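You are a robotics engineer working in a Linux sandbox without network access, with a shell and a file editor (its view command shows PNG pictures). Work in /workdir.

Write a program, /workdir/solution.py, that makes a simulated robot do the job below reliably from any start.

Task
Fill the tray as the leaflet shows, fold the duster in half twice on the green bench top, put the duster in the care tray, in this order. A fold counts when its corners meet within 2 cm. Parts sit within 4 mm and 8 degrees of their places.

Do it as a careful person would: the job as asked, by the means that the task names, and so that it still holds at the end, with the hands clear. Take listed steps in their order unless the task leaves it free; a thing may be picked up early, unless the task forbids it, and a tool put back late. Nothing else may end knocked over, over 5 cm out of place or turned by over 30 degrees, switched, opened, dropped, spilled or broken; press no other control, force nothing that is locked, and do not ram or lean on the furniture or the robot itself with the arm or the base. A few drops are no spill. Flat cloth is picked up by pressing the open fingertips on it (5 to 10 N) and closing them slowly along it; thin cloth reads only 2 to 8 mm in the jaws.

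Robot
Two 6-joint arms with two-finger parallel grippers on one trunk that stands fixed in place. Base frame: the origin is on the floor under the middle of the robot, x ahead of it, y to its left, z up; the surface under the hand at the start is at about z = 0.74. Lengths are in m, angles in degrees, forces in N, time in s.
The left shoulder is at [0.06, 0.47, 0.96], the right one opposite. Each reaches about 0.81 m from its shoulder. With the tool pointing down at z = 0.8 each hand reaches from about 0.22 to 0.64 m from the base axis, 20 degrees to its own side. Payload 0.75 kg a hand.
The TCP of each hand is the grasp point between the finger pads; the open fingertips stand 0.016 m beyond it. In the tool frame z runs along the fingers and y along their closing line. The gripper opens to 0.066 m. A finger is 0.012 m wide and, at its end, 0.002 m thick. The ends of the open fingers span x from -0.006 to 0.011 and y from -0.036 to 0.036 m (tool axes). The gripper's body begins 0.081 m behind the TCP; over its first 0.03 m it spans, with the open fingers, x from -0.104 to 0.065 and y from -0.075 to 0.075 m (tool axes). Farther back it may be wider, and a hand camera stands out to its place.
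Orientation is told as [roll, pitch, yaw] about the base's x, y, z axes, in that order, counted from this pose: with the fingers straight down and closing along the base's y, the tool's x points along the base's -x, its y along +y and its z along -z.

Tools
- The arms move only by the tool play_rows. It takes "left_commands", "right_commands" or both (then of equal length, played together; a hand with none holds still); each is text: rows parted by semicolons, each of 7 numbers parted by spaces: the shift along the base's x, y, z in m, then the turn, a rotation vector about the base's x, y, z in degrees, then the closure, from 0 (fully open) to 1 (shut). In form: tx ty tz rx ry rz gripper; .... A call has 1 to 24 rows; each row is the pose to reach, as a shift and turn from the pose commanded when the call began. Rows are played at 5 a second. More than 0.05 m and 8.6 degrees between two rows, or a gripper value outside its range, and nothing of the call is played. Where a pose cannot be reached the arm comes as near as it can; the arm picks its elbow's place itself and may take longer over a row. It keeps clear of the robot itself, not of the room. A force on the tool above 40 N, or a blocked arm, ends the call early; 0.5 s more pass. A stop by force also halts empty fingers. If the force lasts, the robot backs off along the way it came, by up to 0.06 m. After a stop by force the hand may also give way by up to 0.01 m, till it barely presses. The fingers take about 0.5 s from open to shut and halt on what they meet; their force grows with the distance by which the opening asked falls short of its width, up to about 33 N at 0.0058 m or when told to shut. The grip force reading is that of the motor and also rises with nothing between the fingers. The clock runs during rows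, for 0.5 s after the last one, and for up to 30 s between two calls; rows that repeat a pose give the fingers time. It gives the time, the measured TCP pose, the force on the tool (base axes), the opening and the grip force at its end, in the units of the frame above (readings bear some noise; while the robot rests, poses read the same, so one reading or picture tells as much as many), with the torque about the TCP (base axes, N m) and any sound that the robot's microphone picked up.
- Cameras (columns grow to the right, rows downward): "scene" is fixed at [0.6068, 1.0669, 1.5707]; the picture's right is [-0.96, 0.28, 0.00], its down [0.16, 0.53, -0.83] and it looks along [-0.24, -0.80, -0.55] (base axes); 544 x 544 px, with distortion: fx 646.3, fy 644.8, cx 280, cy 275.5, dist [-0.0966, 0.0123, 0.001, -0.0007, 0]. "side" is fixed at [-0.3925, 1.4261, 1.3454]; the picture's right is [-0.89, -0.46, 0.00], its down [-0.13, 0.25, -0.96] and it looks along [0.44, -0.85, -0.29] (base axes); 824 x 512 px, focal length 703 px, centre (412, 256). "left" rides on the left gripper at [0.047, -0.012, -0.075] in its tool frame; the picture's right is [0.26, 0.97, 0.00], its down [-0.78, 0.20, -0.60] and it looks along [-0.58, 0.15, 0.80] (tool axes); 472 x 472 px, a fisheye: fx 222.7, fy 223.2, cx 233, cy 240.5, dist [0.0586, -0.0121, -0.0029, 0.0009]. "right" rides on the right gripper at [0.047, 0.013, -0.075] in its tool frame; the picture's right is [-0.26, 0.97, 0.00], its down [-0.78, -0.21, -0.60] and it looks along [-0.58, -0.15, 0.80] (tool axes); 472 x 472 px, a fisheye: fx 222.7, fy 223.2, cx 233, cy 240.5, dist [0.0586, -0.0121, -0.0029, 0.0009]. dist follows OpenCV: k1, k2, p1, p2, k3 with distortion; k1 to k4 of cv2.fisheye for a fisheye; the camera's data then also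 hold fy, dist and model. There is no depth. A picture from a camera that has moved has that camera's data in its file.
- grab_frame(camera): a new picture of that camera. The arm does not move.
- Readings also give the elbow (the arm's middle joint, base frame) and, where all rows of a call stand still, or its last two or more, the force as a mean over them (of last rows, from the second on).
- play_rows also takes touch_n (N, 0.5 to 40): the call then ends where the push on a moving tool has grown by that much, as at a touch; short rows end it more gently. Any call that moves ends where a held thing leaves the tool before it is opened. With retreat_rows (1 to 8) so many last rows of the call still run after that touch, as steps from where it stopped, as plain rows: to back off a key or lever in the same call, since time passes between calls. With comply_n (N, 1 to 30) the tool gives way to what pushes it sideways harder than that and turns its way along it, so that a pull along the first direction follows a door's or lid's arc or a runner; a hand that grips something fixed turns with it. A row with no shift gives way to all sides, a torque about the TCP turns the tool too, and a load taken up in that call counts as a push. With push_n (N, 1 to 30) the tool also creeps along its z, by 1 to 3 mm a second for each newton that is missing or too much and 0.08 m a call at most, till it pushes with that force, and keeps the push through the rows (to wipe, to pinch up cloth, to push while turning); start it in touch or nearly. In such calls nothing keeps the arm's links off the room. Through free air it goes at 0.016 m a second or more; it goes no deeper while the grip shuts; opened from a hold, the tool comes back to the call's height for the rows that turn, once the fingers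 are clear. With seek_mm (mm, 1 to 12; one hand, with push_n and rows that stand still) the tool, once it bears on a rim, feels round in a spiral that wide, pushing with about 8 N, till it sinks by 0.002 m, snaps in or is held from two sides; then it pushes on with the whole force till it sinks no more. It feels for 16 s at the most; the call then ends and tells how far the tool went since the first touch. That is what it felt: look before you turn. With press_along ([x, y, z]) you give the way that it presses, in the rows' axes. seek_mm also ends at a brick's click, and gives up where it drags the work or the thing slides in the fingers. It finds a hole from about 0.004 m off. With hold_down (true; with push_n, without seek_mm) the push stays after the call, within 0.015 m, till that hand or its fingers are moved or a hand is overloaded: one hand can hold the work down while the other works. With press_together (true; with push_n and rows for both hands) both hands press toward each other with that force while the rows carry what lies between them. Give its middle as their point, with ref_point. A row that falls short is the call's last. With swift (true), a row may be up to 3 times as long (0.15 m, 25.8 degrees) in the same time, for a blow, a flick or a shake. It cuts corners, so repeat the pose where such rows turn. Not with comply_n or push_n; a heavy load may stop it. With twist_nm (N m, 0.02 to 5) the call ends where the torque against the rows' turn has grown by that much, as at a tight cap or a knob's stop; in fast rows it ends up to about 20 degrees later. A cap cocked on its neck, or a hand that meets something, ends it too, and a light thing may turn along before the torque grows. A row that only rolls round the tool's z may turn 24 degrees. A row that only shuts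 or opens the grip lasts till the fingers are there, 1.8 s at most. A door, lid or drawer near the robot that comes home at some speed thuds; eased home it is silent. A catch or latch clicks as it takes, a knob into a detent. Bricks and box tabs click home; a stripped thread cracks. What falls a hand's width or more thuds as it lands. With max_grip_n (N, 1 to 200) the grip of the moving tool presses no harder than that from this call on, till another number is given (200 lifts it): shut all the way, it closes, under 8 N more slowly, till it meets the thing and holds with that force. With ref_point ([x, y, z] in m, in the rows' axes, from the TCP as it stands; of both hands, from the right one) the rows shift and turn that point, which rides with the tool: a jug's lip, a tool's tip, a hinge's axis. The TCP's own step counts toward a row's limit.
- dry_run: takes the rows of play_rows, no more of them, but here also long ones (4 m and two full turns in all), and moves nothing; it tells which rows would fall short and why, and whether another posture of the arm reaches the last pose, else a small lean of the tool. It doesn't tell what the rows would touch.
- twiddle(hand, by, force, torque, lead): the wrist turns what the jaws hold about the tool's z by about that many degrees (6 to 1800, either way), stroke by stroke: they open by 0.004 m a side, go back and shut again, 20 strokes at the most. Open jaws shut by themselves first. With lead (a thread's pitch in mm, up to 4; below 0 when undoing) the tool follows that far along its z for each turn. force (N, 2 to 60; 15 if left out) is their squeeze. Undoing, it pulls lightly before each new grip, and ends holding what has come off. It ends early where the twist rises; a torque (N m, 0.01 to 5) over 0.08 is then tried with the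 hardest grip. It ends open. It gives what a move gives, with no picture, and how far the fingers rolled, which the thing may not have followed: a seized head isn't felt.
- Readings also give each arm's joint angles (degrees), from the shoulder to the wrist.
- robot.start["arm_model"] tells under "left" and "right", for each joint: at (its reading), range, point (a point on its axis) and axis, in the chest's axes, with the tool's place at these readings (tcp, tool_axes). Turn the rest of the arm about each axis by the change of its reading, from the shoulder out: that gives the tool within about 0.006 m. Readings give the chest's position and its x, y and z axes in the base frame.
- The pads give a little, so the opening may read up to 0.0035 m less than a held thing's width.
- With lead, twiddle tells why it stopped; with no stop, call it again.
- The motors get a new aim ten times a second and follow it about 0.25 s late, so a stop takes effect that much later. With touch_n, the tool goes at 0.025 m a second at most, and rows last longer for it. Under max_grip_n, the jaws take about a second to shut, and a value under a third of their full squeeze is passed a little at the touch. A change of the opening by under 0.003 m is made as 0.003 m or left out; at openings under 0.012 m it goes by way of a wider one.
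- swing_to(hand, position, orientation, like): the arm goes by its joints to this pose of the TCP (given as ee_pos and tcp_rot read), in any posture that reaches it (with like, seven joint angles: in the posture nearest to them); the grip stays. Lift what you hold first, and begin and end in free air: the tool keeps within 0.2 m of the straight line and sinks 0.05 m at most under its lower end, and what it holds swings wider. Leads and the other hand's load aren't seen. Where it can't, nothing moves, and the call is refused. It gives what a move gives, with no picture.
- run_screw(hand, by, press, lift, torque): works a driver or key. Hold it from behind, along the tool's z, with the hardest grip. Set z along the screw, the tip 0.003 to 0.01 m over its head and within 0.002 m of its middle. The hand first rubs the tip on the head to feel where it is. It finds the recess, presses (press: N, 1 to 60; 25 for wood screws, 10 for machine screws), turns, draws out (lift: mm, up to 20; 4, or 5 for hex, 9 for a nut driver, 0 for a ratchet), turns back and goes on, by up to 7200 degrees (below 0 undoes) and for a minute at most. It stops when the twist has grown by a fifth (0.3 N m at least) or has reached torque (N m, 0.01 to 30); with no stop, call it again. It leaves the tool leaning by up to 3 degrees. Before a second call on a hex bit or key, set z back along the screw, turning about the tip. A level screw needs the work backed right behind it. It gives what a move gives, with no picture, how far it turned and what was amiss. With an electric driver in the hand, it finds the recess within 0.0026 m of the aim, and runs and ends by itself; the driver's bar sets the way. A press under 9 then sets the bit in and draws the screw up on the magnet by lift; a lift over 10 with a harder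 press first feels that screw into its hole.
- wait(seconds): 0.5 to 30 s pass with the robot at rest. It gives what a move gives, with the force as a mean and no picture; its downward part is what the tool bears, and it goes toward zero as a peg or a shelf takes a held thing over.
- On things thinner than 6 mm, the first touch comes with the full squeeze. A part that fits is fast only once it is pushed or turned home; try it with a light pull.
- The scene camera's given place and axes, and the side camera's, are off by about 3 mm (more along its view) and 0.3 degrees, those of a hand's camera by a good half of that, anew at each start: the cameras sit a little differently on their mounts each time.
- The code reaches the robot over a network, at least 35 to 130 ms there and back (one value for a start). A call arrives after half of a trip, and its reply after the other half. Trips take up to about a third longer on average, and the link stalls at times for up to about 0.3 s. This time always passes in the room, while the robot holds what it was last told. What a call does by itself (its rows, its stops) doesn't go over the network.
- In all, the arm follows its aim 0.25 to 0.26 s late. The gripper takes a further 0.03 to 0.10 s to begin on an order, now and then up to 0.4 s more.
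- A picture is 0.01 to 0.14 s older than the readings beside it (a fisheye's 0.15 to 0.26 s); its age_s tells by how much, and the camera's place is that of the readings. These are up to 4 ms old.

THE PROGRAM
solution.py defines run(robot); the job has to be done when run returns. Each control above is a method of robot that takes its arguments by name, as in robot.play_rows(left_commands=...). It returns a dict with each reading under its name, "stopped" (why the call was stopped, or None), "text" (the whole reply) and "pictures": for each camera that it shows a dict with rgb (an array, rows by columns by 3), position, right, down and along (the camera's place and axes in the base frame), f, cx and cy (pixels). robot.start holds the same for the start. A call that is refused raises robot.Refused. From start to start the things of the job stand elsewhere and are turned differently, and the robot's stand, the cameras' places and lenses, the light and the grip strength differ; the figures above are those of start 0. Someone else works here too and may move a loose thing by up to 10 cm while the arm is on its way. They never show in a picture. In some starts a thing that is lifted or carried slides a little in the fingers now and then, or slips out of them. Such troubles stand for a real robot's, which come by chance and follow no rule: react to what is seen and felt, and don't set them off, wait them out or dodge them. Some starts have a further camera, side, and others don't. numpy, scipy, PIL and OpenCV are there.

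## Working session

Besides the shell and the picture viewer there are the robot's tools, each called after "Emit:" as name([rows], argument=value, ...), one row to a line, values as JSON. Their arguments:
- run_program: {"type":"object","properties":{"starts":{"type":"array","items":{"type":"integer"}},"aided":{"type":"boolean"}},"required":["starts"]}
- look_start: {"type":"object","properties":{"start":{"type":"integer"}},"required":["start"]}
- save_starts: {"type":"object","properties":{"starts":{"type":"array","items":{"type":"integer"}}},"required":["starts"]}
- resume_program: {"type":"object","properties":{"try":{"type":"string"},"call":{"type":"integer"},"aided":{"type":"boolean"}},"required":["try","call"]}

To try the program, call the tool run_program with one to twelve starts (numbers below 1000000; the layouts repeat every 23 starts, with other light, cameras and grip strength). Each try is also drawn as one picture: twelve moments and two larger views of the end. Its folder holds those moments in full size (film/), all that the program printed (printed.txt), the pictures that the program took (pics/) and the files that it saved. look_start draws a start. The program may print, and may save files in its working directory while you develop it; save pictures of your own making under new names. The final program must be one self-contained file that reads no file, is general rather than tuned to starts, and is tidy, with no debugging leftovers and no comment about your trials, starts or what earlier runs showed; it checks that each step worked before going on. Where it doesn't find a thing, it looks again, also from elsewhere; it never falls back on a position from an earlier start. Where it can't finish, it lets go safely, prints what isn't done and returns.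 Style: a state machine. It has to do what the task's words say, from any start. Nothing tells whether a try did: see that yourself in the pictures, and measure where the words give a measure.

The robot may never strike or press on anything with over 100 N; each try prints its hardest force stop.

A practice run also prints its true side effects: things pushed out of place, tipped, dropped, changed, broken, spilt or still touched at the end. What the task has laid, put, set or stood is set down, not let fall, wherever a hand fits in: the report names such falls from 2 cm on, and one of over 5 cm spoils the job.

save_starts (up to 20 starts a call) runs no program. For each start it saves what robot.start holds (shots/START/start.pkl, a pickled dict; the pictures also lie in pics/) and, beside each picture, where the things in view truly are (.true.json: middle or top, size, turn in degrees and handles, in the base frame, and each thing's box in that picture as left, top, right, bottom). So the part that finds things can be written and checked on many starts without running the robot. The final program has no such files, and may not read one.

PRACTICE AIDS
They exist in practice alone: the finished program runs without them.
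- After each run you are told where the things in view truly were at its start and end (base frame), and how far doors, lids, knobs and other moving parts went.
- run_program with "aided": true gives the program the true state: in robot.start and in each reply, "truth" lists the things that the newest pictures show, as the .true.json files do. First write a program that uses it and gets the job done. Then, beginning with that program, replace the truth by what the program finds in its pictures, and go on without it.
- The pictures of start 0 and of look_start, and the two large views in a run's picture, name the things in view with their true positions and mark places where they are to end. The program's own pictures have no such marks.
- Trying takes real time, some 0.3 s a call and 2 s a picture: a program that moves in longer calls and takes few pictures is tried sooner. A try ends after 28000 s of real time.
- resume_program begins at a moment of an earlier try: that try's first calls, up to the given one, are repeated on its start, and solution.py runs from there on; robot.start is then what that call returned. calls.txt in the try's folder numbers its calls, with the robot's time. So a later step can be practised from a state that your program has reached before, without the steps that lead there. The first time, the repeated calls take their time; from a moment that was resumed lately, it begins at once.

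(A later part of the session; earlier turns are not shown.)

```bash
cd /workdir; cat src/s4_parts.py; cat dev/e28.py dev/cy.py dev/cx.py dev/rz.py
```

```text
# ---------------------------------------------------------------- the states

class State(Enum):
    SURVEY = auto()
    CHOOSE = auto()
    SEARCH = auto()
    PICK = auto()
    RELAY = auto()
    INSERT = auto()
    CHECK = auto()
    SPREAD = auto()
    DRAG = auto()
    HANG = auto()
    SMOOTH = auto()
    SLIDE = auto()
    FOLD = auto()
    PEEL = auto()
    REVIEW = auto()
    STOW = auto()
    CONFIRM = auto()
    DONE = auto()


class Filling:
    """Puts the parts into their pockets. Only the right hand reaches the tray, so the left one hands parts on by the bench."""

    # Where each hand looks from: x, y, height, yaw and lean.
    VIEWS = {"left": [(0.33, 0.42, 0.21, -15, 0), (0.52, 0.44, 0.21, 25, 10), (0.50, 0.24, 0.23, -45, 10),
                      (0.32, 0.25, 0.18, 15, -5), (0.33, 0.08, 0.21, -60, 0), (0.44, 0.03, 0.23, -20, 20)],
             "right": [(0.42, 0.0, 0.23, 25, 15), (0.33, -0.14, 0.19, 55, 0), (0.45, -0.27, 0.25, 0, 0), (0.38, -0.5, 0.25, -25, 0)]}

    def __init__(self, body, site):
        self.body, self.site = body, site
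        self.arm = self.mark = self.grasp = None
        self.direct = False       # whether the planned grasp suits the pocket
        self.searches = self.tries = 0

    @property
    def part(self):
        return TRAY.POCKETS[self.site.filled][0]

    def tour(self, arm, shift=(0, 0), turned=0):
        self.body.park(self.body.other(arm))
        for x, y, height, yaw, lean in self.VIEWS[arm.side]:
            self.body.move({arm: [raised(arm.pose, 0.145), (tool(at(np.add((x, y), shift), height), yaw + turned, lean), FULL_OPEN)]}, rest=1)
            yield

    def survey(self):
        """Finds the things, and with them how the hands truly stand."""
        body, site = self.body, self.site
        for arm in body.arms:
            for _ in self.tour(arm):
                if not arm.camera_shift.any():
                    shift = body.picture(arm).camera_shift()
                    arm.camera_shift = arm.camera_shift if shift is None else shift
                site.look(arm, hunt=arm is body.right and not site.tray and arm.pos[1] < -0.2)
        if not site.tray:
            raise Setback("the tray was not found")
        for x, height, yaw in ((0.08, 0.15, 30), (-0.03, 0.2, -20)):
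            body.travel(body.right, tool(apply(site.tray.frame, [x, 0, height]), yaw, 5))
            site.look(body.right, hunt=True)
        return State.CHOOSE

    def opening(self, part):
        return min(FULL_OPEN, 2 * part.radius + 0.026)

    def grasps(self, arm, pos, leans, but=None):
        """The grasps of the part at pos that are in reach, best first: the room round the fingers, and the pose."""
        obstacles = self.site.obstacles(but)
        obstacles = obstacles[np.linalg.norm(obstacles[:, :2] - pos[:2], axis=1) < 0.2]
        bulk, rated = Fingers(self.opening(self.part)).bulk(), []
        for rank, lean in enumerate(leans):
            for side in range(-75, 76, 15):
                yaw = arm.azimuth(pos) + side
                hand = tool(pos + UP * self.part.grip + 0.003 * along(yaw), yaw, lean)
                if arm.reaches(hand) and arm.reaches(shifted(hand, UP * 0.1)):
                    points = apply(hand, bulk)[:, None]
                    aside = np.linalg.norm(points[..., :2] - obstacles[:, :2], axis=2) - obstacles[:, 2]
                    room = np.maximum(aside, points[..., 2] - BENCH_Z - obstacles[:, 3]).min(initial=0.025)
                    rated.append((room - 0.00006 * abs(side) - 0.003 * rank, room, hand))
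        return [r[1:] for r in sorted(rated, key=lambda r: -r[0])]

    def pocket_lean(self):
        """The least lean with which the right hand reaches the pocket."""
        seat = self.site.tray.frame @ TRAY.seat(self.site.filled)
        hand = lambda lean: seat @ tool(UP * (self.part.grip + 0.05), 0, lean)
        return next((lean for lean in range(0, 35, 5) if self.body.right.reaches(hand(lean))), 35)

    def choose(self):
        """Picks the next part of the leaflet, a hand and a grasp."""
        body, site = self.body, self.site
        if site.filled == len(TRAY.POCKETS):
            return State.SPREAD
        marks = [m for m in site.parts if m.shape is self.part]
        if not marks:
            return State.SEARCH
        self.mark = mark = max(marks, key=lambda m: (min(m.quality, 0.5), -m.pos[1]))
        leans = (15, 25, 35, 45, 0, 55)
        options = [(min(room, 0.012) + bonus, arm, hand, bonus > 0)
                   for arm, choice, bonus in ((body.right, [self.pocket_lean()], 0.005), (body.left, leans, 0), (body.right, leans, -0.002))
                   for room, hand in self.grasps(arm, mark.pos, choice, mark)]
        for _, self.arm, self.grasp, self.direct in sorted(options, key=lambda o: -o[0])[:25]:
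            body.park(body.other(self.arm))
            if body.can_reach(self.arm, self.grasp):
                return State.PICK
        raise Setback(f"the {self.part.name} is out of reach")

    def search(self):
        """Looks the bench over again, each time from other places."""
        self.searches += 1
        sign = (-1) ** self.searches
        for arm in self.body.arms:
            for _ in self.tour(arm, (0.02 * sign, 0.04 * sign), 20 * sign):
                if any(m.shape is self.part for m in self.site.look(arm)[1]):
                    return State.CHOOSE
        raise Setback(f"the {self.part.name} was not found")

    def still_there(self, planned):
        """Looks whether the chosen part stands where the grasp was planned."""
        seen = [m for m in self.site.look(self.arm)[1] if m.shape is self.part and dist(m.pos, planned) < 0.012]
        if seen:
            self.mark = seen[0]
        return bool(seen)

    def pick(self):
        body, site, arm, part = self.body, self.site, self.arm, self.part
        planned, back = self.mark.pos, along(heading(self.grasp[:3, 1]) + 90)
        body.travel(arm, shifted(self.grasp, UP * (part.height - part.grip + 0.08) + 0.01 * back))
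        seen = self.still_there(planned)
        if seen or self.mark in site.parts:
            above = shifted(self.grasp, self.mark.pos - planned + UP * (part.height - part.grip + TIP + 0.012))
            body.go({arm: [(above, self.opening(part))]}, step=0.02, rest=1)
            seen = self.still_there(planned)
        if not seen:
            site.parts = [m for m in site.parts if m is not self.mark]
            body.go({arm: [raised(arm.pose, 0.17)]}, rest=1)
            site.look(arm)
            return State.CHOOSE
        grasp = shifted(self.grasp, self.mark.pos - planned)
        body.come_down(arm, shifted(grasp, UP * (part.height - part.grip + TIP + 0.005)), within=0.002, tries=3)
        if not body.move({arm: [shifted(grasp, UP * 0.008)]}, step=0.005, touch_n=6):
            body.move({arm: [shifted(grasp, UP * 0.001)]}, step=0.004, touch_n=6)
        if dist(arm.pos, grasp[:3, 3]) > 0.007:
            raise Setback(f"the fingers met something at the {part.name}")
        body.grip({arm: 0}, rest=3)
        site.parts.remove(self.mark)
        frame = inverse(arm.pose) @ pose(self.mark.pos, turn(UP * (heading(grasp[:3, 1]) - 90)))
        frame[1, 3] = 0
        site.load = Load(arm, part, frame)
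        if abs(arm.width - 2 * part.radius + 0.001) > 0.005:
            raise Setback(f"the fingers missed the {part.name}")
        self.carry([shifted(site.load.pose, UP * 0.035)], step=0.015)
        site.look(arm)
        return State.INSERT if self.direct else State.RELAY

    def carry(self, frames, **options):
        """Takes the held part through these poses."""
        load = self.site.load
        self.body.go({load.arm: [load.hand_for(frame) for frame in frames]}, rest=1, **options)
        if not load.gripped:
            raise Setback(f"the {load.part.name} slipped out of the fingers")

    def carry_over(self, frames):
        """Carries the part to these poses in turn, just clear of all that stands in the way."""
        load, obstacles = self.site.load, self.site.obstacles()
        frames = [pose(load.pose[:3, 3], turn(UP * heading(load.pose[:3, 0])))] + frames
        aside = np.min([from_line(obstacles[:, :2], a[:2, 3], b[:2, 3]) for a, b in zip(frames, frames[1:])], axis=0) - obstacles[:, 2]
        reach = load.part.radius + 0.025 + 0.6 * np.maximum(obstacles[:, 3] - 0.03, 0)
        level = obstacles[aside < reach, 3].max(initial=0.005) + 0.03
        self.carry([raised(frame, level) for frame in frames], step=0.03)

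    def free_spot(self):
        """A pose for the held part on the bare bench, where both its hand and the right one reach it."""
        site, load, right = self.site, self.site.load, self.body.right
        x, y = site.CELLS.T
        spots = site.CELLS[site.bare & (x > 0.275) & (x < 0.5) & (y > -0.35) & (y < 0.2)]
        taken = np.vstack([site.obstacles()[:, :3], np.c_[site.CELLS, 0 * x][~site.bare & (x < 0.6) & (np.abs(y + 0.07) < 0.36)]])
        room = (np.linalg.norm(spots[:, None] - taken[:, :2], axis=2) - taken[:, 2]).min(axis=1) - load.part.radius
        score = np.minimum(room, 0.06) - 0.05 * np.linalg.norm(spots - load.pose[:2, 3], axis=1)
        lean = self.pocket_lean()
        for i in np.argsort(-score):
            spot = at(spots[i])
            frame = pose(spot, turn(UP * load.arm.azimuth(spot)))
            onward = tool(spot + UP * (load.part.grip + 0.1), right.azimuth(spot), lean)
            if room[i] > 0.01 and right.stretch(onward) < right.LONGEST - 0.012 and load.arm.reaches(load.hand_for(raised(frame, 0.11))):
                return frame
        raise Setback("there is no free spot on the bench")

    def relay(self):
        """Stands the held part where the right hand can take it on."""
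        site, load = self.site, self.site.load
        for _ in range(3):
            spot = self.free_spot()
            self.carry_over([spot])
            site.look(load.arm)
            if from_line(site.obstacles()[:, :2], spot[:2, 3], spot[:2, 3]).min() > load.part.radius + 0.02:
                break
        self.set_down(spot)
        site.look(load.arm)
        return State.CHOOSE

    def set_down(self, spot):
        body, site, load = self.body, self.site, self.site.load
        self.carry([shifted(spot, UP * 0.03), shifted(spot, UP * 0.012)], step=0.015)
        for _ in range(3):
            body.move({load.arm: [load.hand_for(shifted(spot, -UP * 0.008))]}, step=0.004, touch_n=4)
            if load.pose[2, 3] < BENCH_Z + 0.004:
                break
        self.let_go(self.opening(load.part))

    def let_go(self, width):
        body, load = self.body, self.site.load
        body.grip({load.arm: width}, rest=2)
        self.site.load = None
        rise = load.part.height - load.part.grip + TIP + 0.03
        body.shift({load.arm: [UP * h for h in np.linspace(0, rise, 7)[1:]]})
        body.go({load.arm: [(raised(load.arm.pose, 0.145), FULL_OPEN)]}, rest=1)

    def seat(self):
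        """Looks for the tray, from higher up if need be, and gives the pose of the part in its pocket."""
        site = self.site
        site.look(self.body.right)
        if site.tray_seen is not None:
            return site.tray_seen @ TRAY.seat(site.filled)
        for back in (0.08, 0.16):
            self.carry([raised(site.load.pose, 0.12), pose(apply(site.tray.frame, [0.11 - back, 0, 0.18]))])
            site.look(self.body.right, hunt=True)
            if site.tray_seen is not None:
                return None
        raise Setback("the tray is not in sight")

    def insert(self):
        body, site, load = self.body, self.site, self.site.load
        arm = load.arm
        hover = shifted(site.tray.frame @ TRAY.seat(site.filled), UP * 0.05)
        if dist(load.pose[:2, 3], hover[:2, 3]) > 0.02:
            self.carry_over([shifted(hover, -0.09 * site.tray.frame[:3, 0])])
        self.carry([hover], step=0.02)
        for attempt in range(4):
            seat = self.seat()
            if seat is None or dist(seat[:2, 3], load.pose[:2, 3]) > 0.02:
                return State.INSERT
            if attempt and dist(apply(inverse(seat), load.pose[:3, 3])[:2], 0) < 0.0007 + 0.0002 * attempt:
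                break
            body.come_down(arm, load.hand_for(seat @ pose(UP * (TRAY.DEPTH + 0.004))))
        site.tray_touched = True
        rest = lambda: apply(inverse(seat), load.pose[:3, 3])[2]
        body.shift({arm: [-seat[:3, 2] * depth for depth in np.arange(0.004, rest() + 0.009, 0.004)]}, touch_n=5)
        self.tries += 1
        if rest() > 0.0075 and load.gripped and self.tries % 3 == 0:
            body.grip({arm: 0}, rest=3, push_n=8, seek_mm=3)
        if rest() > 0.0075 or not load.gripped:
            body.shift({arm: [UP * 0.015, UP * 0.03, UP * 0.04]})
            raise Setback(f"the {load.part.name} did not go into its pocket")
        self.tries = 0
        self.let_go(min(FULL_OPEN, 2 * load.part.radius + 0.0105))
        return State.CHECK

    def is_seated(self, picture, step):
        seat = self.site.tray_seen @ TRAY.seat(step)
        fit = picture.fit(Sunk(TRAY.POCKETS[step][0]), seat, [0.002, 0.002, 0.004, 3, 3, 0.01], (5, 3, 2), picture.clear)
        miss = inverse(seat) @ fit.frame
        return fit.good(0.5, 15) and dist(miss[:3, 3], 0) < 0.004 and tilt(miss) < 6

    def check(self):
        """Looks whether the part stands in its pocket."""
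        site, arm = self.site, self.body.right
        place = TRAY.POCKETS[site.filled][1]
        site.filled += 1
        for back, aside, yaw in ((0.035, 0, 0), (0.06, -0.03, 25), (0.02, 0.03, -25)):
            self.body.travel(arm, site.tray.frame @ tool([place[0] - back, place[1] + aside, 0.135], yaw, 10), level=0.13)
            picture, _ = site.look(arm, hunt=True)
            if site.tray_seen is not None and self.is_seated(picture, site.filled - 1):
                return State.CHOOSE
        site.filled -= 1
        raise Setback(f"the {self.part.name} does not stand in its pocket")

    def recover(self):
        """After a setback: goes on with a part that is still held, or clears the hands and looks again."""
        body, site, load = self.body, self.site, self.site.load
        if load and load.gripped and abs(load.arm.width - 2 * load.part.radius) < 0.006:
            body.move({load.arm: [load.hand_for(raised(load.pose, 0.055))]}, step=0.02)
            return State.INSERT if self.direct else State.RELAY
        site.load = None
        for arm in body.arms:
            if load and load.gripped:
                body.grip({arm: FULL_OPEN}, rest=2)
            body.move({arm: [raised(arm.pose, 0.17), (raised(arm.pose, 0.17), FULL_OPEN)]}, step=0.025, rest=1)
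        site.look(self.arm or body.left)
        return State.CHOOSE if site.tray else State.SURVEY
from cy import *
def run(robot):
    job=prepare(robot); spies(job); job.handlers[State.SURVEY](); clear(job); f=job.folding; b=job.body; f.find_front(); save(job); log('front',f.edges); END[0]=640
    s0=Handling.stretch
    def stretch(s,most):
        r=s0(s,most)
        if f.outline.area>0.9*SIDE**2 and fingertips(b.left)[2]<0.95:
            b.call('wait',seconds=4); dus('waited',job,'scene')
            b.shift({a:[UP*h for h in (0.04,0,0.04,0,0.04,0,0,0)] for a in b.arms}); dus('shaken',job,'scene')
        return r
    Handling.stretch=stretch
    state=State.SPREAD
    while ev.REC.clock<END[0]:
        state=go(job,state,60,[State.STOW])
        if state is State.STOW: state=State.PEEL
"""the real program with a log of the cloth steps"""
from cx import *
import pickle,os
def gaps(c): 
    if c is None: return '-'
    return ' '.join('%d%d:%.0f'%(i,j,dist(c[i],c[j])*1e3) for i in range(4) for j in range(i) if dist(c[i],c[j])<0.1)
def spies(job):
    f=job.folding; L,R=job.body.arms
    def say(s,o,*a):
        dus('look')
        return 'area %.2f stray %.0f fit %.0f cuts %s front %.0f quad %s GAPS %s'%(o.area/SIDE**2,o.stray*1000,1000*o.misfit(SIDE/max(s.folds,1),SIDE/(2 if s.folds else 1)),(o.cuts()*1e3).round(),s.front*1e3,(o.corners[:,:2]*1000).round().ravel(),gaps(corners()))
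    spy(Folding,'look',say)
    def pin(s,r,hands,*a,**k):
        dus('pinched',job,'scene')
        return ' '.join('%s %.1f %s'%(x.side,x.width*1000,(fingertips(x)*1e3).round()) for x in hands)+' GAPS '+gaps(corners())
    spy(Handling,'pinch',pin)
    def st(s,r,most):
        dus('hanging',job,'scene'); return 'span %.0f of %.0f pull %.1f widths %.1f %.1f GAPS %s'%(r*1e3,most*1e3,(R.force-L.force)[1],L.width*1e3,R.width*1e3,gaps(corners()))
    spy(Handling,'stretch',st)
    spy(Folding,'choose_pair',lambda s,r,t:r and 'most %.0f %s'%(s.plan[1]*1e3,'back' if s.plan[2] else 'forth'))
    def conf(s,r): dus('end',job,'scene'); return 'GAPS '+gaps(corners())
    spy(Folding,'confirm',conf)
    p0=Handling.press
    def press(s,hands,*a):
        log('   press',*['%s%.0f/%.0f'%((apply(h,FINGERTIPS[:3,3])[:2]*1e3).round(),heading(h[:3,1])-90,180-tilt(h)) for h in hands.values()]); return p0(s,hands,*a)
    Handling.press=press
    r0=Handling.release
    def release(s,arms,*a):
        if len(arms)==2: dus('placed',job,'scene'); log('   tips',*[(fingertips(x)*1e3).round() for x in arms],'GAPS',gaps(corners()))
        return r0(s,arms,*a)
    Handling.release=release
END=[9999]
def go(job,state,n=40,until=()):
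    for _ in range(n):
        try: state=job.handlers[state]()
        except Setback as e: state=job.handlers0[state].__self__.recover()
        if state is State.DONE or state in until or (ev.REC.clock>END[0] and state in(State.SPREAD,State.PEEL)): break
    log('END',state); return state
def save(job):
    pickle.dump({a.side:(a.errors,a.camera_shift) for a in job.body.arms},open('cal.pkl','wb')); pickle.dump(job.site.tray.frame,open('tray.pkl','wb')); pickle.dump(job.folding.edges,open('edge.pkl','wb'))
def run(robot):
    job=prepare(robot); spies(job); state=go(job,State.SURVEY,50,[State.SPREAD]); save(job); log('FILLED',job.site.filled)
    if state is State.SPREAD:
        state=go(job,state,30,[State.STOW,State.PEEL])
        if state in (State.STOW,State.PEEL): go(job,State.PEEL,30,[State.PEEL])
"""cloth experiments: survey, parts cleared away with the truth"""
import ev, traceback
from ev import *
from data import NAME
def corners():
    d=ev.REC.thing('duster'); return np.array(d[0]['own_corners']) if d else None
def dus(tag,job=None,cam=None):
    if cam: job.body.call('grab_frame',camera=cam)
    d=ev.REC.thing('duster')
    log('  TRUE',tag,d and (' '.join('(%d %d %d)'%tuple(x) for x in corners()*1000),d[0]['lies_open'],d[0]['top_z']))
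def clear(job):
    b=job.body; job.body.call('grab_frame',camera='scene')
    T=[t for t in ev.REC.start['truth']+ev.REC.truth if t['name'] in NAME]; P=[]
    for t in T:
        if all(dist(t['centre'],u['centre'])>0.01 for u in P): P.append(t)
    for k,t in enumerate(sorted(P,key=lambda t:-t['foot_top_z'][1])):
        p=at(t['centre'],NAME[t['name']].grip-0.005); arm=b.left if p[1]>-0.03 else b.right; b.park(b.other(arm)); s=np.sign(arm.shoulder[1])
        h=job.folding.leaning(arm,p,arm.azimuth(p))
        b.move({arm:[raised(arm.pose,0.14),(raised(h,0.13),FULL_OPEN),h]},step=0.049,rest=1); b.grip({arm:0})
        b.move({arm:[raised(h,0.15),tool([0.3+0.05*k,0.75*s,0.88]),tool([0.3+0.05*k,0.75*s,0.8])]},step=0.049); b.grip({arm:FULL_OPEN},rest=0)
    job.site.parts=[]
def begin(robot):
    job=prepare(robot); job.handlers[State.SURVEY](); clear(job); log('place',job.folding.place*1000)
    def say(s,o,*a):
        c,st=o.quad(); dus('look')
        return 'area %.2f stray %.0f quad %s'%(o.area/SIDE**2,st*1000,(c[:,:2]*1000).ravel())
    spy(Folding,'look',say)
    spy(Folding,'pinch',lambda s,r,arm,*a,**k:'%s %.1f'%(arm.side,arm.width*1000))
    spy(Folding,'spread',lambda s,r:' '.join('%s%s'%(a.side,h[:2,3]*1000) for a,h in s.grasps.items()))
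    return job
def flatten(job,n=14):
    state=State.SPREAD
    for _ in range(n):
        try: state=job.handlers[state]()
        except Setback as e:
            job.folding.release(job.body.arms); state=State.SPREAD
        if state is State.FOLD: return True
def crumple(job):
    f=job.folding; b=job.body; r=f.random; o=f.outline
    for _ in range(200):
        p=at(o.middle[:2]+r.uniform(-0.12,0.12,2)); h=f.level(b.left,p,r.uniform(0,180))
        if o.covers(p) and h is not None: break
    f.grasps={b.left:h}
    try:
        f.take(); q=at((r.uniform(0.38,0.5),r.uniform(0.0,0.25)))
        b.move({b.left:[f.leaning(b.left,x,0) for x in (p+UP*0.3,q+UP*0.33,q+UP*0.12)]})
    except Setback: pass
    f.release([b.left]); o.middle=q
def run(robot):
    job=begin(robot); job.folding.random=np.random.default_rng(int(abs(robot.start['left_ee_pos'][0])*1e4))
    for k in range(2):
        log('FLAT',flatten(job))
        if k==0: crumple(job)
"""resumed cloth experiments"""
from cy import *
from rs import resume
def variant(): return int(os.path.basename(os.getcwd())[:3])-int(open('/workdir/dev/first').read())
def start(robot,run):
    job=resume(robot,run); spies(job); job.site.tray=Mark(TRAY,pickle.load(open(f'/workdir/runs/{run}/tray.pkl','rb'))); job.site.look=lambda *a,**k:None
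    f=job.folding; f.edges=pickle.load(open(f'/workdir/runs/{run}/edge.pkl','rb')); f.spot=at((0.42,0))
    for a in job.body.arms:
        if a.width<0.012: a.aim_width=0
    return job
def here(): return '%s_%s'%(open('/workdir/dev/base').read().strip(),os.path.basename(os.getcwd()).split('_')[1])
def pairs(job,tag,n=110):
    job.body.call('grab_frame',camera='scene'); c=corners()*1e3
    log('  P',tag,*['%d%d%s'%(i,j,(c[i]-c[j]).round().astype(int)) for i in range(4) for j in range(i) if dist(c[i],c[j])<n],'abs',*[q.round().astype(int) for q in c])
```

```bash
cd /workdir; cat dev/t37.py dev/fs.py dev/sm.py; python3 dev/fs.py 068; ls runs/068_start7/pics | wc -l; grep -v TRUE runs/068_start7/printed.txt | tail -40 | cut -c1-220
```

```text
"""t37.py cols run:n,n.. -> enlarged crops of the duster in any picture"""
import sys
from data import *
from base import mont,wr
cols=int(sys.argv[1]); ims=[]
for a in sys.argv[2:]:
    run,idx=a.split(':'); st,L=calls(run.replace('s','_start'))
    for n in eval('['+idx+']'):
        name,k,r=L[n-1]; im=r['pictures'][k['camera']]['rgb']; q=im.astype(int); m=np.uint8((q[...,0]>q[...,2]+70)&(q[...,1]>q[...,2]+55)); _,lab,stt,_=cv2.connectedComponentsWithStats(m); x,y,w,hh,_=stt[1+stt[1:,4].argmax()]; b=(x,y,x+w,y+hh)
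        c=np.array([b[0]+b[2],b[1]+b[3]])/2; h=max(b[2]-b[0],b[3]-b[1],110)/2+25; S=1500//cols; s=S/2/h
        im=cv2.warpAffine(im,np.array([[s,0,S/2-s*c[0]],[0,s,S/2-s*c[1]]]),(S,S),flags=cv2.INTER_CUBIC); cv2.putText(im,'%s:%d'%(run,n),(3,14),0,0.5,(255,0,255),2); ims.append(im)
wr(mont(ims,cols))
"""fs.py runs.. -> signed errors of the folds"""
import sys,glob,re,numpy as np
def C(l):
    m=re.findall(r'\((-?\d+) (-?\d+) (\d+)\)',l); return np.array(m,float) if len(m)==4 else None
for r in sys.argv[1:]:
  for d in sorted(glob.glob('/workdir/runs/%s_*'%r),key=lambda d:int(d.split('start')[1])):
    try: L=open(d+'/log.txt').read().splitlines()
    except: continue
    last=None; pend=None; w=''
    for l in L:
        if 'TRUE look' in l and C(l) is not None: last=C(l)
        elif l.endswith(' FOLD') and last is not None: pend=last; w=''
        elif ' pinch ' in l and pend is not None: t=l.split(); w+='/'.join(t[i+1] for i in range(len(t)) if t[i] in('left','right'))
        elif 'SETBACK' in l: pend=None
        elif ' look area' in l and pend is not None:
            b,c=pend,last; pend=None; t=l.split(); seen='s%s f%s'%(t[6],t[8]); tag='%s:%s'%(d[14:].replace('_start','s'),t[0])
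            D=np.linalg.norm(b[:,None,:2]-b[:,:2],axis=2)
            o=np.argsort(b[:,0]); near,far=o[:2],o[2:]
            if (D+np.eye(4)*999).min()>100:
                nr,nl=near[np.argsort(b[near,1])]; fr,fl=far[np.argsort(b[far,1])]
                print(tag,'F1',w,seen,'shear %+.0f sides L%.0f R%.0f N%.0f F%.0f z%.0f | far-near L(%+.0f %+.0f) R(%+.0f %+.0f)'%((D[nr,fl]-D[nl,fr])/1.414,D[nl,fl],D[nr,fr],D[nl,nr],D[fl,fr],b[:,2].max()-741,*(c[fl]-c[nl])[:2],*(c[fr]-c[nr])[:2]))
                top={nl,nr}
            else:
                try: on,of=[[i for i in s if i in top][0] for s in(near,far)]; i_n,i_f=[[i for i in s if i not in top][0] for s in(near,far)]
                except Exception: on,i_n=near; of,i_f=far
                G=np.linalg.norm(c[:,None]-c,axis=2).max()
                print(tag,'   F2',w,seen,'in: inner-outer N(%+.0f %+.0f) F(%+.0f %+.0f) | out N(%+.0f %+.0f) F(%+.0f %+.0f) outer far-near(%+.0f %+.0f) WORST %.0f'%(*(b[i_n]-b[on])[:2],*((b[i_f]-b[of])[:2]*[-1,1]),*(c[i_n]-c[on])[:2],*(c[i_f]-c[of])[:2],*(c[of]-c[on])[:2],G))
"""sm.py run: one compact line a start"""
import sys,glob,re
for d in sorted(glob.glob('/workdir/runs/%s_*'%sys.argv[1]),key=lambda d:int(d.split('start')[1])):
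    out=[]
    for l in open(d+'/log.txt'):
        w=l.split()
        if len(w)<3: continue
        if w[2]=='look': out.append('[%s %s s%s f%s%s]'%(w[0],w[4][1:] if w[4][0]=='0' else w[4],w[6],w[8],(' '+l.split('GAPS')[1].strip()) if prev in('REVIEW',) else ''))
        elif w[2]=='SETBACK': out.append('!'+' '.join(w[3:9]))
        elif w[2]=='FILLED': out=['filled '+w[3]]
        elif w[2]=='pinch' and prev in('FOLD','PEEL'): out.append('w'+'/'.join(w[i+1] for i in range(len(w)) if w[i] in('left','right')))
        elif w[2]=='choose_pair': out.append(w[5][0]+('' if w[4]=='320' else '='))
        elif w[2]=='confirm': out.append(' '.join(w[3:]))
        elif w[2].isupper() and len(w)==3:
            prev=w[2]
            if w[2] not in('SPREAD','REVIEW','SURVEY','HANG'): out.append(w[2])
    print(d.split('_')[1],' '.join(out))
068s7:219 F1 2.2/1.9 s7 f14 shear +12 sides L292 R290 N283 F286 z3 | far-near L(-9 +23) R(-2 +10)
068s7:263    F2 2.5/7.0 s10 f20 in: inner-outer N(+10 +3) F(-23 +11) | out N(+2 -1) F(-28 +4) outer far-near(+18 -21) WORST 28
068s12:197 F1 2.4/1.9 s7 f16 shear -14 sides L293 R292 N282 F286 z7 | far-near L(-4 -13) R(+7 -20)
068s12:242    F2 2.4/2.7 s17 f22 in: inner-outer N(-21 -12) F(+13 +0) | out N(-18 -18) F(+2 -6) outer far-near(-1 +7) WORST 30
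068s13:137 F1 2.0/2.2 s5 f15 shear +7 sides L282 R294 N292 F284 z0 | far-near L(-3 +3) R(+8 +3)
068s13:181    F2 2.6/2.7 s10 f14 in: inner-outer N(+5 -7) F(-2 +3) | out N(+0 -6) F(-3 +4) outer far-near(+5 -10) WORST 11
068s14:178 F1 2.0/2.0 s8 f18 shear +4 sides L278 R281 N291 F277 z21 | far-near L(-2 +5) R(+0 +10)
068s14:221    F2 2.7/2.3 s14 f15 in: inner-outer N(+9 +1) F(-6 +2) | out N(-14 -17) F(-17 -11) outer far-near(+4 -9) WORST 24
068s15:273 F1 7.7/1.8 s12 f13 shear +1 sides L285 R289 N290 F282 z0 | far-near L(-11 -2) R(-13 +3)
068s15:316    F2 2.6/2.4 s11 f19 in: inner-outer N(+3 +13) F(+3 +11) | out N(+0 +11) F(-11 +10) outer far-near(+5 +2) WORST 15
068s17:262 F1 6.4/2.4 s10 f7 shear -6 sides L279 R282 N284 F277 z5 | far-near L(-10 -3) R(-11 +1)
068s17:307    F2 2.4/2.4 s19 f33 in: inner-outer N(+0 +10) F(+3 +12) | out N(-20 -13) F(-3 +7) outer far-near(+3 +8) WORST 34
068s18:207 F1 1.9/2.3 s7 f14 shear -7 sides L290 R291 N289 F288 z0 | far-near L(+5 -6) R(-3 -12)
068s18:254    F2 2.6/2.7 s14 f25 in: inner-outer N(-12 -1) F(+5 -5) | out N(-18 -2) F(+9 +5) outer far-near(-1 +15) WORST 35
068s19:172 F1 2.0/2.5 s6 f13 shear +1 sides L280 R282 N266 F287 z5 | far-near L(+0 +1) R(+2 +5)
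068s19:215    F2 2.7/2.7 s11 f9 in: inner-outer N(+4 -1) F(-0 +0) | out N(+0 -5) F(+1 +1) outer far-near(-1 -2) WORST 5
068s21:266 F1 2.3/2.1 s20 f29 shear +24 sides L291 R259 N290 F280 z0 | far-near L(-2 +19) R(-6 +25)
156
```

```bash
cd /workdir; sed -n '/FOLD/,$p' runs/068_start7/log.txt | head -40 | cut -c1-250; grep -n "grab_frame" runs/068_start7/calls.txt | sed -n '55,80p' | cut -c1-100
```

```text
191 341 FOLD
194 343    press [407. 168.]-85/15 [ 411. -100.]-267/15
196 348    come_down [-0.253   0.6911 -0.3622  0.2722  0.5135  0.3413]
198 353    come_down [-0.6002  0.6734 -0.2502 -0.0501 -0.0047 -0.1472]
204 367   TRUE pinched ('(498 186 743) (284 168 741) (289 -122 741) (520 -103 742)', 0.77, 0.778)
204 367    pinch left 2.2 [403. 169. 755.] right 1.9 [ 408. -103.  751.] GAPS 
207 371   TRUE hanging ('(324 182 793) (310 166 802) (316 -113 783) (326 -103 784)', 0.1, 0.931)
207 371    stretch span 269 of 264 pull 4.6 widths 2.1 1.9 GAPS 10:23 32:14
209 375   TRUE waited ('(319 182 793) (311 163 802) (310 -114 784) (320 -103 784)', 0.09, 0.931)
211 378   TRUE shaken ('(319 180 802) (311 162 811) (311 -116 795) (322 -105 795)', 0.09, 0.942)
214 384   TRUE placed ('(301 185 741) (310 161 742) (296 -116 741) (294 -106 741)', 0.48, 0.763)
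214 384    tips [418. 169. 742.] [419. -97. 742.] GAPS 10:26 32:10
216 387 REVIEW
219 390   TRUE look ('(300 184 741) (309 161 742) (296 -116 741) (294 -106 741)', 0.5, 0.754)
219 390    look area 0.51 stray 7 fit 14 cuts [3. 5. 5. 4.] front 235 quad [ 301. -114.  449. -108.  441.  185.  297.  188.] GAPS 10:25 32:10
219 390 SLIDE
220 394    press [372.  36.]-9/24
223 402    come_down [-0.291   0.3048 -0.1862  0.2391 -0.0552 -0.0084]
234 419 REVIEW
237 422   TRUE look ('(549 108 741) (526 97 742) (249 88 741) (259 91 741)', 0.49, 0.754)
237 422    look area 0.51 stray 8 fit 16 cuts [5. 5. 5. 2.] front 235 quad [277. -53. 567. -23. 559. 120. 256.  95.] GAPS 10:26 32:10
237 422 FOLD
240 424    press [409.  80.]-86/22 [416. -22.]-266/36
244 434    come_down [-1.1571 -0.659   0.4009  0.0648  0.1072 -0.1519]
247 442    come_down [-0.8385 -1.218  -1.4599 -0.068   0.3028 -0.1228]
252 455   TRUE pinched ('(524 101 741) (500 91 742) (280 100 741) (285 101 741)', 0.4, 0.778)
252 455    pinch left 2.5 [404.  80. 751.] right 7.0 [413. -23. 749.] GAPS 10:26 32:5
255 459   TRUE hanging ('(324 97 778) (326 86 802) (309 113 789) (328 112 791)', 0.07, 0.934)
255 459    stretch span 101 of 94 pull 9.0 widths 2.5 7.0 GAPS 10:26 20:25 21:34 30:20 31:28 32:19
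258 466   TRUE placed ('(292 101 743) (319 97 743) (301 118 742) (304 117 741)', 0.24, 0.77)
258 466    tips [424.  87. 749.] [424. -16. 750.] GAPS 10:27 20:19 21:28 30:20 31:25 32:3
260 469 REVIEW
263 472   TRUE look ('(291 101 743) (319 97 743) (301 118 743) (303 117 741)', 0.25, 0.766)
263 472    look area 0.26 stray 10 fit 20 cuts [ 6.  7.  3. 10.] front 235 quad [303. -25. 439. -35. 458. 116. 295. 120.] GAPS 10:28 20:20 21:28 30:20 31:26 32:3
263 472 END State.STOW
263 472 PEEL
265 477    press [320.  96.]-133/0
268 484    come_down [ 0.396  -0.7614 -0.6534  0.0641  0.0222 -0.077 ]
271 489      stop stopped in row 4 (left hand): the held thing left the tool; the commanded pose is now the measured one
274 492   TRUE pinched ('(290 105 742) (316 101 743) (315 104 756) (302 119 741)', 0.24, 0.78)
255:255 458.9 s grab_frame
258:258 465.8 s grab_frame
262:262 471.6 s grab_frame
263:263 471.7 s grab_frame
274:274 492.4 s grab_frame
280:280 508.3 s grab_frame
281:281 508.4 s grab_frame
301:301 550.9 s grab_frame
302:302 551.0 s grab_frame
317:317 578.7 s grab_frame
324:324 590.0 s grab_frame
331:331 605.9 s grab_frame
332:332 606.0 s grab_frame
341:341 622.2 s grab_frame
347:347 638.3 s grab_frame
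348:348 638.4 s grab_frame
350:350 640.5 s grab_frame
351:351 640.6 s grab_frame
365:365 668.9 s grab_frame
372:372 680.4 s grab_frame
```

```bash
cd /workdir/dev; grep -n grab_frame ../runs/068_start7/calls.txt | awk -F: '$1>205 && $1<265' | cut -c1-60; python3 t37.py 2 068s7:218,219,262,263
```

```text
207:207 370.7 s grab_frame
209:209 375.3 s grab_frame
211:211 377.6 s grab_frame
214:214 384.5 s grab_frame
218:218 389.9 s grab_frame
219:219 390.1 s grab_frame
236:236 422.5 s grab_frame
237:237 422.6 s grab_frame
239:239 424.5 s grab_frame
240:240 424.6 s grab_frame
252:252 455.0 s grab_frame
255:255 458.9 s grab_frame
258:258 465.8 s grab_frame
262:262 471.6 s grab_frame
263:263 471.7 s grab_frame
```

View /workdir/dev/a.png

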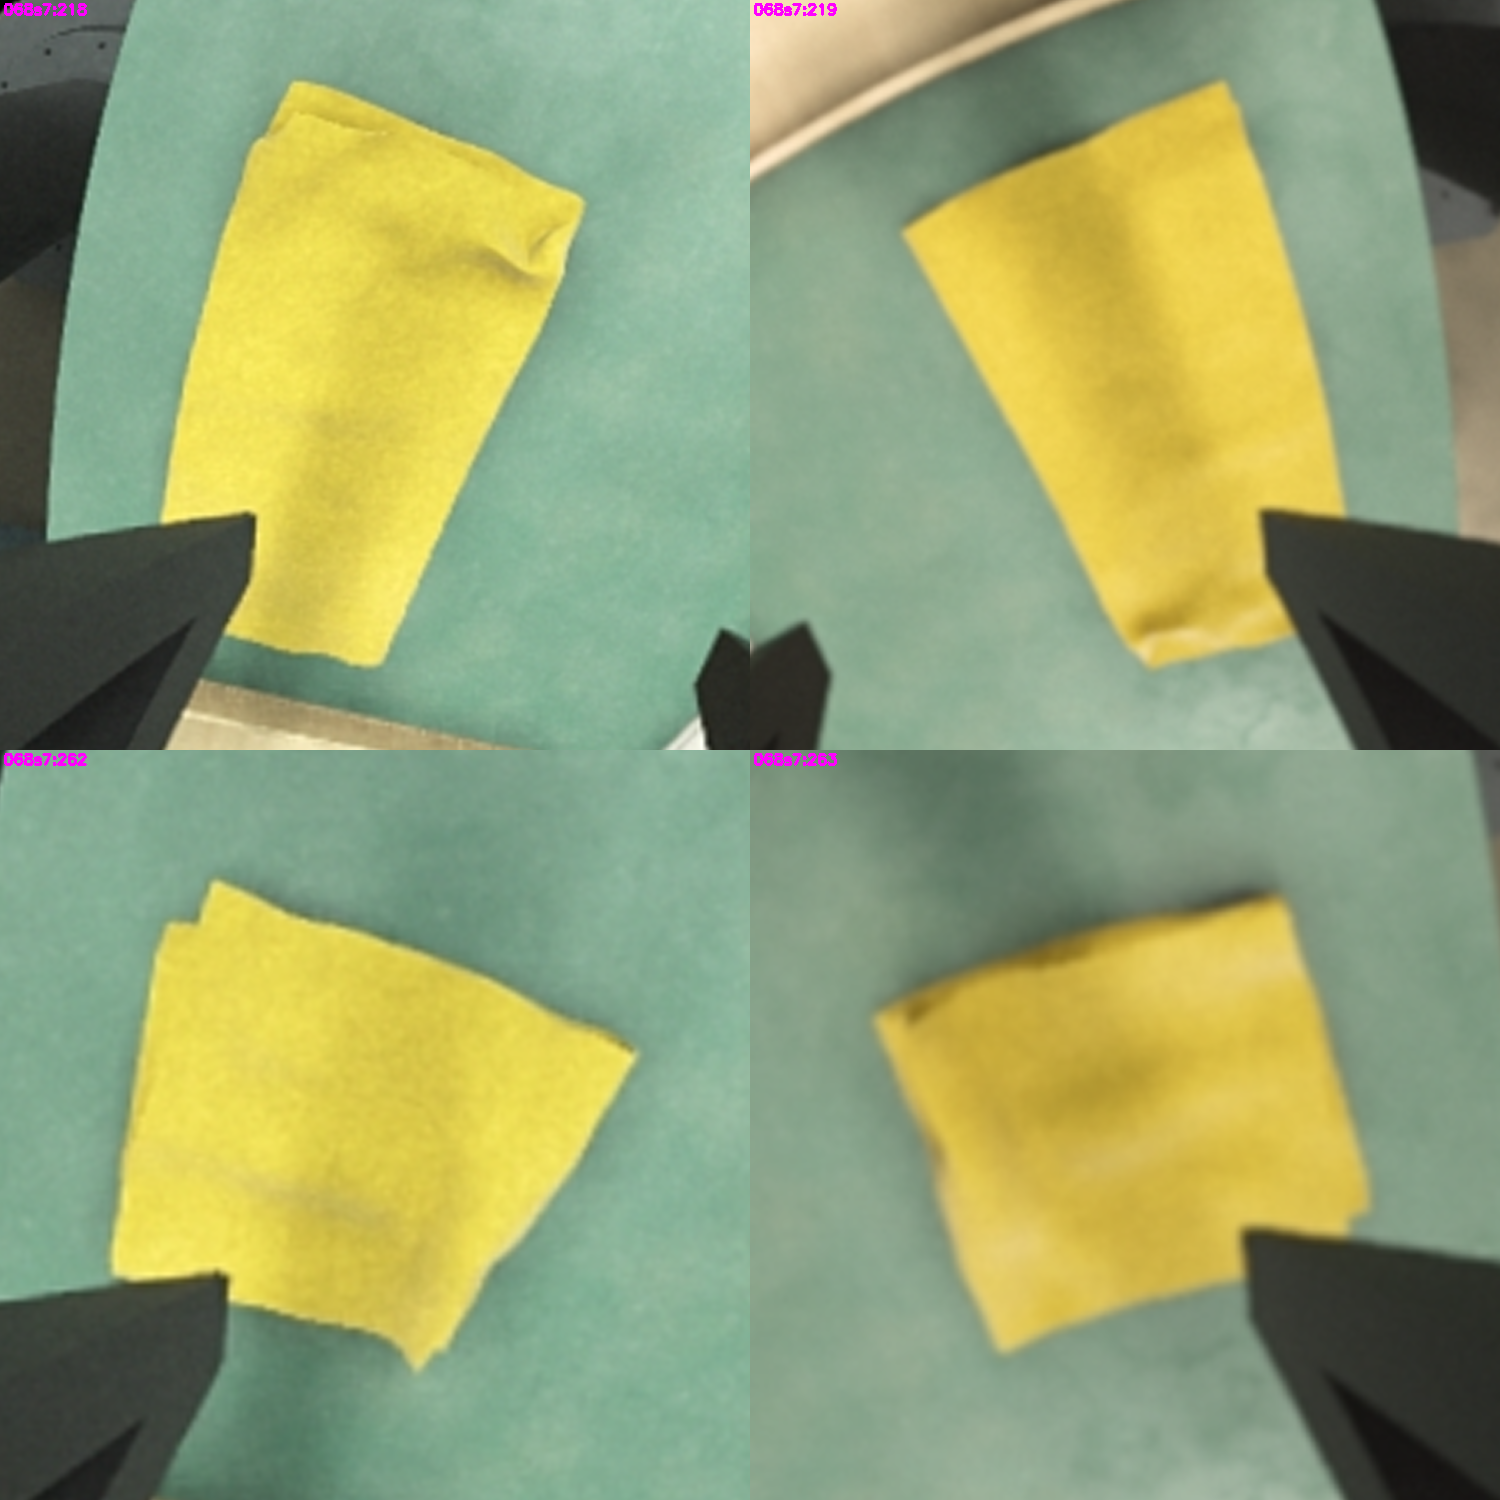

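```bash
cd /workdir/dev; cat e29.py e30.py e32.py t38.py ev.py rs.py; python3 t38.py 068
```

```text
from rz import *
def rel(job,tag):
    L,R=job.body.arms; job.body.call('grab_frame',camera='scene'); c=corners(); l,r=fingertips(L),fingertips(R); u=unit(l-r); v=np.cross(u,[1,0,0])
    log(tag,'span %.0f pull %.1f %.1f w %.1f %.1f'%(dist(l,r)*1e3,-L.force@u,R.force@u,L.width*1e3,R.width*1e3),*[((q-(l+r)/2)@np.array([[1,0,0],u,v]).T*1e3).round().astype(int) for q in c])
def run(robot):
    job=start(robot,here()); f=job.folding; b=job.body; L,R=b.arms
    rel(job,'start')
    for k in range(12):
        b.shift({L:[[0,0.002,0]]*2,R:[[0,-0.002,0]]*2}); rel(job,'step')
        if k in(3,6,9): b.picture(L)
        if not(f.hands.holds(L) and f.hands.holds(R)): break
from rz import *
def shape(job,tag):
    job.body.call('grab_frame',camera='scene'); c=corners()*1e3; D=np.linalg.norm(c[:,None]-c,axis=2); L,R=job.body.arms
    log(tag,'sides',*['%.0f'%(D[i,(i+1)%4]-294) for i in range(4)],'diag %.0f %.0f'%(D[0,2]-416,D[1,3]-416),'z',(c[:,2]-741).round(),'top %.0f'%(ev.REC.thing('duster')[0]['top_z']*1e3-741),
        '| tips to corner',*['%.0f'%min(dist(fingertips(a)[:2]*1e3,q[:2]) for q in c) for a in (L,R)],'F',L.force.round(),R.force.round()); return c/1e3
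def iron(job,i,j,inset=0.07,push=10,steps=8,step=0.006):
    f=job.folding; b=job.body; L,R=b.arms; c=shape(job,'before %d%d'%(i,j))
    if c[i][1]<c[j][1]: i,j=j,i
    mid=c.mean(0); P={L:at(c[i]+inset*unit(mid-c[i])),R:at(c[j]+inset*unit(mid-c[j]))}; u=unit(P[L]-P[R])
    H={a:f.leaning(a,P[a],a.azimuth(P[a]),10) for a in P}
    b.go({a:[raised(a.pose,0.12),(shifted(H[a],UP*0.06),0.004),shifted(H[a],UP*0.015)] for a in H},rest=1)
    b.shift({a:[UP*(H[a][2,3]-a.pos[2])*s for s in(.5,1)] for a in H}); b.shift({a:[np.zeros(3)]*4 for a in H},push_n=push,press_along=DOWN); shape(job,'pressed')
    for k in range(steps):
        b.shift({L:[u*step*s for s in(.5,1,1)],R:[-u*step*s for s in(.5,1,1)]},push_n=push,press_along=DOWN); shape(job,'  step')
    f.hands.lift(b.arms,0.06); shape(job,'after'); f.look()
def run(robot):
    job=start(robot,here()); iron(job,1,3,steps=12,step=0.008)
from e29 import rel
from e30 import shape,iron
from rz import *
def hang_mid(job,dyaw=(0,0),inset=0.014,opening=FULL_OPEN,lean=15,dx=(0,0),push=10):
    f=job.folding; b=job.body; H=f.hands; L,R=b.arms; c=shape(job,'flat'); o=np.argsort(c[:,1]); hands={}
    for a,(i,j),s,dy,d in zip((L,R),(o[2:],o[:2]),(1,-1),dyaw,dx):
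        u=unit(c[i]-c[j]); u=u*np.sign(u[0]); v=-s*np.cross(UP,u)
        hands[a]=over(at((c[i]+c[j])/2+inset*v+d*u),heading(v)+dy,lean)
    b.go({a:[shifted(h,UP*0.1)] for a,h in hands.items()}); H.pinch(hands,opening,push)
    span=dist(fingertips(L),fingertips(R)); H.carry({a:[shifted(a.pose,UP*0.12)] for a in b.arms}); rel(job,'lifted')
    H.carry(f.abreast(span,(lean,lean),[(0.08,0.16,0)]),step=0.025); span=H.stretch(SIDE-2*inset+0.004); rel(job,'hanging'); return span
def run(robot):
    job=start(robot,here()); v=variant()
    [lambda:hang_mid(job,(-8,-8)),lambda:hang_mid(job,(8,8)),lambda:hang_mid(job,(0,0),opening=0.036),lambda:hang_mid(job,(0,0),lean=0)][v]()
def far_hang(job):
    f=job.folding; f.look(); f.held=[at((0.26,-0.11)),at((0.26,0.17))]; f.choose_pair([t for t in f.outline.tips() if t.pos[0]>0.42]); f.hang(); shape(job,'hung')
def run(robot):
    job=start(robot,here()); v=variant()
    if v==0: iron(job,1,3,inset=0.045,push=8,steps=5,step=0.004); hang_mid(job)
    if v==1: iron(job,1,3,inset=0.04,push=12,steps=7,step=0.007); far_hang(job); hang_mid(job)
    if v==2: far_hang(job); far_hang(job); hang_mid(job)
import sys,glob,re,numpy as np
def C(l):
    m=re.findall(r'\((-?\d+) (-?\d+) (-?\d+)\)',l); return np.array(m,float) if len(m)==4 else None
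for r in sys.argv[1:]:
  for d in sorted(glob.glob('/workdir/runs/%s_*'%r),key=lambda d:int(d.split('start')[1])):
    out=[]
    for l in open(d+'/log.txt'):
        w=l.split()
        if 'TRUE' in l and C(l) is not None and w[3] in('look','hanging','placed'):
            c=C(l); D=np.linalg.norm(c[:,None]-c,axis=2); s=[D[i,(i+1)%4] for i in range(4)]
            if min(s)>235: out.append('%s%+.0f(%s)'%(w[3][0],(D[0,2]-D[1,3])/1.414,','.join('%.0f'%(x-294) for x in s)))
            elif w[3]=='look': out.append('.')
        elif len(w)>5 and w[2]=='choose_pair': out.append(w[5][0].upper())
        elif len(w)==3 and w[2] in('FOLD','DRAG','SMOOTH'): out.append(w[2])
    print(d[14:],' '.join(out))
"""runs the real program, with a log (log.txt) of states and stops"""
import sol
from sol import *
from harness import *
np.set_printoptions(precision=1,suppress=True,linewidth=200)
K=np.r_[[1e3]*3,1,1,1]
LOG=None
def log(*a): print('%d %.0f'%(REC.n,REC.clock),*a,file=LOG,flush=True)
def spy(cls,name,say):
    f=getattr(cls,name)
    def g(self,*a,**k):
        r=f(self,*a,**k); t=say(self,r,*a,**k)
        if t: log('  ',name,t)
        return r
    setattr(cls,name,g)
def prepare(robot):
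    global LOG,REC
    LOG=open('log.txt','w'); REC=Rec(robot); job=Job(REC)
    def hook(n,k,r):
        if r.get('stopped'): log('     stop',r['stopped'][:110])
        if 'seek_mm' in k: log('     seek',[v for q,v in r.items() if 'went' in q])
    REC.hook=hook
    job.handlers0=dict(job.handlers)
    for s,h in list(job.handlers.items()):
        def g(s=s,h=h):
            log(s.name)
            try: return getattr(h.__self__,h.__name__)() if hasattr(h,'__self__') else h()
            except Setback as e: log('SETBACK',str(e)[:150]); raise
        g.__self__=h.__self__; job.handlers[s]=g
    spy(Body,'come_down',lambda s,r,arm,T,**k:str(offset(T,arm.pose)*K))
    spy(Site,'see_load',lambda s,r,p:str(offset(tool([0,0,0]),inverse(s.load.frame))*K))
    spy(Filling,'choose',lambda s,r:r is State.PICK and '%s %s %s yaw %.0f lean %.0f %s'%(s.part.name,s.arm.side,s.mark.pos[:2]*1000,heading(s.grasp[:3,1])-90,180-tilt(s.grasp),s.direct))
    spy(Filling,'survey',lambda s,r:' '.join('%s%s%.2f'%(m.shape.name[:2],m.pos[:2]*1000,m.quality) for m in s.site.parts+[s.site.tray]))
    def rel(s,r,width):
        return None
    f0=Body.shift
    def shift(self,steps,**o):
        r=f0(self,steps,**o); st=job.site
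        if 'touch_n' in o and st.load and st.tray_seen is not None: log('   in pocket',apply(inverse(st.tray_seen@TRAY.seat(st.filled)),st.load.pose[:3,3])*1000)
        return r
    Body.shift=shift
    spy(Filling,'is_seated',lambda s,r,*a:str(r))
    return job
def run(robot):
    job=prepare(robot); job.run(); log('END',job.site.filled,time.process_time())
"""resumed experiments: the calibration comes from the earlier try"""
from cx import *
import pickle
def resume(robot,run):
    st=calls(run)[0]
    for k in ('arm_model','chest position','chest axes'): robot.start.setdefault(k,st[k])
    job=prepare(robot)
    for h,(e,c) in pickle.load(open(f'/workdir/runs/{run}/cal.pkl','rb')).items():
        a=getattr(job.body,h); a.errors,a.camera_shift=e,c
    return job
class X:
    def __init__(s,robot,run):
        s.job=resume(robot,run); s.b=s.job.body; s.f=s.job.folding; s.L,s.R=s.b.left,s.b.right
    def tr(s,t): dus(t,s.job,'scene'); return corners()
    def tip(s,arm): return apply(arm.pose,[0.0035,0,TIP])
    def pinch(s,arm,h,w,push=8):
        b=s.b; h=h@pose([-0.0035,0,0])
        b.go({arm:[raised(arm.pose,0.08),(shifted(h,UP*0.04),w)]},rest=1)
        b.come_down(arm,shifted(h,UP*0.014),within=0.0015,tries=3)
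        b.shift({arm:[-UP*d for d in np.arange(0.005,0.04,0.005)]},touch_n=4); t0=s.tip(arm); s.even(arm,push)
        for _ in range(3):
            if not b.play({arm:[(arm.reading,x) for x in np.r_[np.arange(arm.width-0.005,0.002,-0.005),0,0]]},push_n=push,press_along=[0,0,-1]): break
        log('pinch',arm.side,'%.1f'%(arm.width*1e3),'aim',apply(h,[0.0035,0,TIP])*1e3,'touch',t0*1e3,'end',s.tip(arm)*1e3)
    def even(s,arm,push):
        b=s.b; out=[]; roll=lambda: np.degrees(np.arcsin(arm.pose[2,1])); step=-roll()
        for _ in range(8):
            ax=unit(np.cross(arm.pose[:3,1],UP))
            b.shift({arm:[np.r_[0,0,0,ax*step]]*3},push_n=push,press_along=[0,0,-1],ref_point=list(arm.pose[:3,2]*TIP))
            u=-(arm.torque@ax)/(max(arm.force[2],3)*(arm.width/2+0.003)); out.append('%.2f:%.2f'%(roll(),u))
            if arm.force[2]<push-2.5: step=0; continue
            if abs(u)<0.4: break
            step=-np.sign(u)*max(0.3,np.sign(u)*roll())
        log('even',*out)
    def hand(s,arm,p,yaw,lean,toward):
        for l in range(int(lean),80,2):
            h=tool(p,yaw,l,toward)@pose([-0.0035,0,-TIP])
            if arm.reaches(h): break
        return h
    def peek(s,arm,p,d=0.25):
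        s.b.go({arm:[raised(arm.pose,0.08),(s.f.view(arm,at(p),d,arm.azimuth(p)),FULL_OPEN)]},rest=2); s.b.picture(arm)
def gaps(c): return ' '.join('%d%d:%.0f'%(i,j,dist(c[i],c[j])*1e3) for i in range(4) for j in range(i) if dist(c[i],c[j])<0.1)
068_start7 . DRAG . F . B . F . F h+28(-36,-37,-34,-59) l+12(-2,-11,-4,-8) FOLD . . FOLD . . B . F . DRAG . F
068_start12 . DRAG . F . B l+22(-25,-23,-17,-52) F l+14(-12,-2,-8,-1) FOLD . . FOLD . . F . F . B
068_start13 . DRAG . F l+7(-10,0,-2,-12) FOLD . . FOLD . . F . F . B . F l+43(-32,-26,-7,-16) SMOOTH l+37(-27,-21,-6,-16) B
068_start14 . DRAG . F . B l+5(-15,-3,-13,-16) FOLD . . FOLD . . F . B . F . B
068_start15 . DRAG . B . F . B . F . B . F l+1(-12,-5,-4,-9) FOLD . . FOLD . . F . B
068_start16 . DRAG . F . B l+13(-3,-14,-7,-17) FOLD . F . B . F . B . F l+54(-5,-30,-27,-26) B l+25(-47,-7,-14,-16) F
068_start17 . DRAG . B . F . F . B . F l+6(-12,-10,-15,-17) FOLD . . FOLD . . F
068_start18 . DRAG . F . B l+33(-24,-23,-13,-15) F l+7(-3,-5,-4,-6) FOLD . . FOLD . . B . F . B
068_start19 . DRAG . F . B l+1(-14,-28,-12,-7) FOLD . . FOLD . . B . DRAG . DRAG . F . F
068_start20 . DRAG . DRAG . F . B . F . B . F l+38(-5,-2,-15,-58) SMOOTH l+35(-1,-2,-20,-57) B . F l+27(-4,1,-11,-42) FOLD . F
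068_start21 . DRAG . F . B . F . SMOOTH l+43(0,-3,-19,-59) B . F l+24(-4,-3,-14,-35) FOLD . . . DRAG . F . B
068_start22 . DRAG . F . B . DRAG . DRAG . F . B . F . F . B . F . B
```

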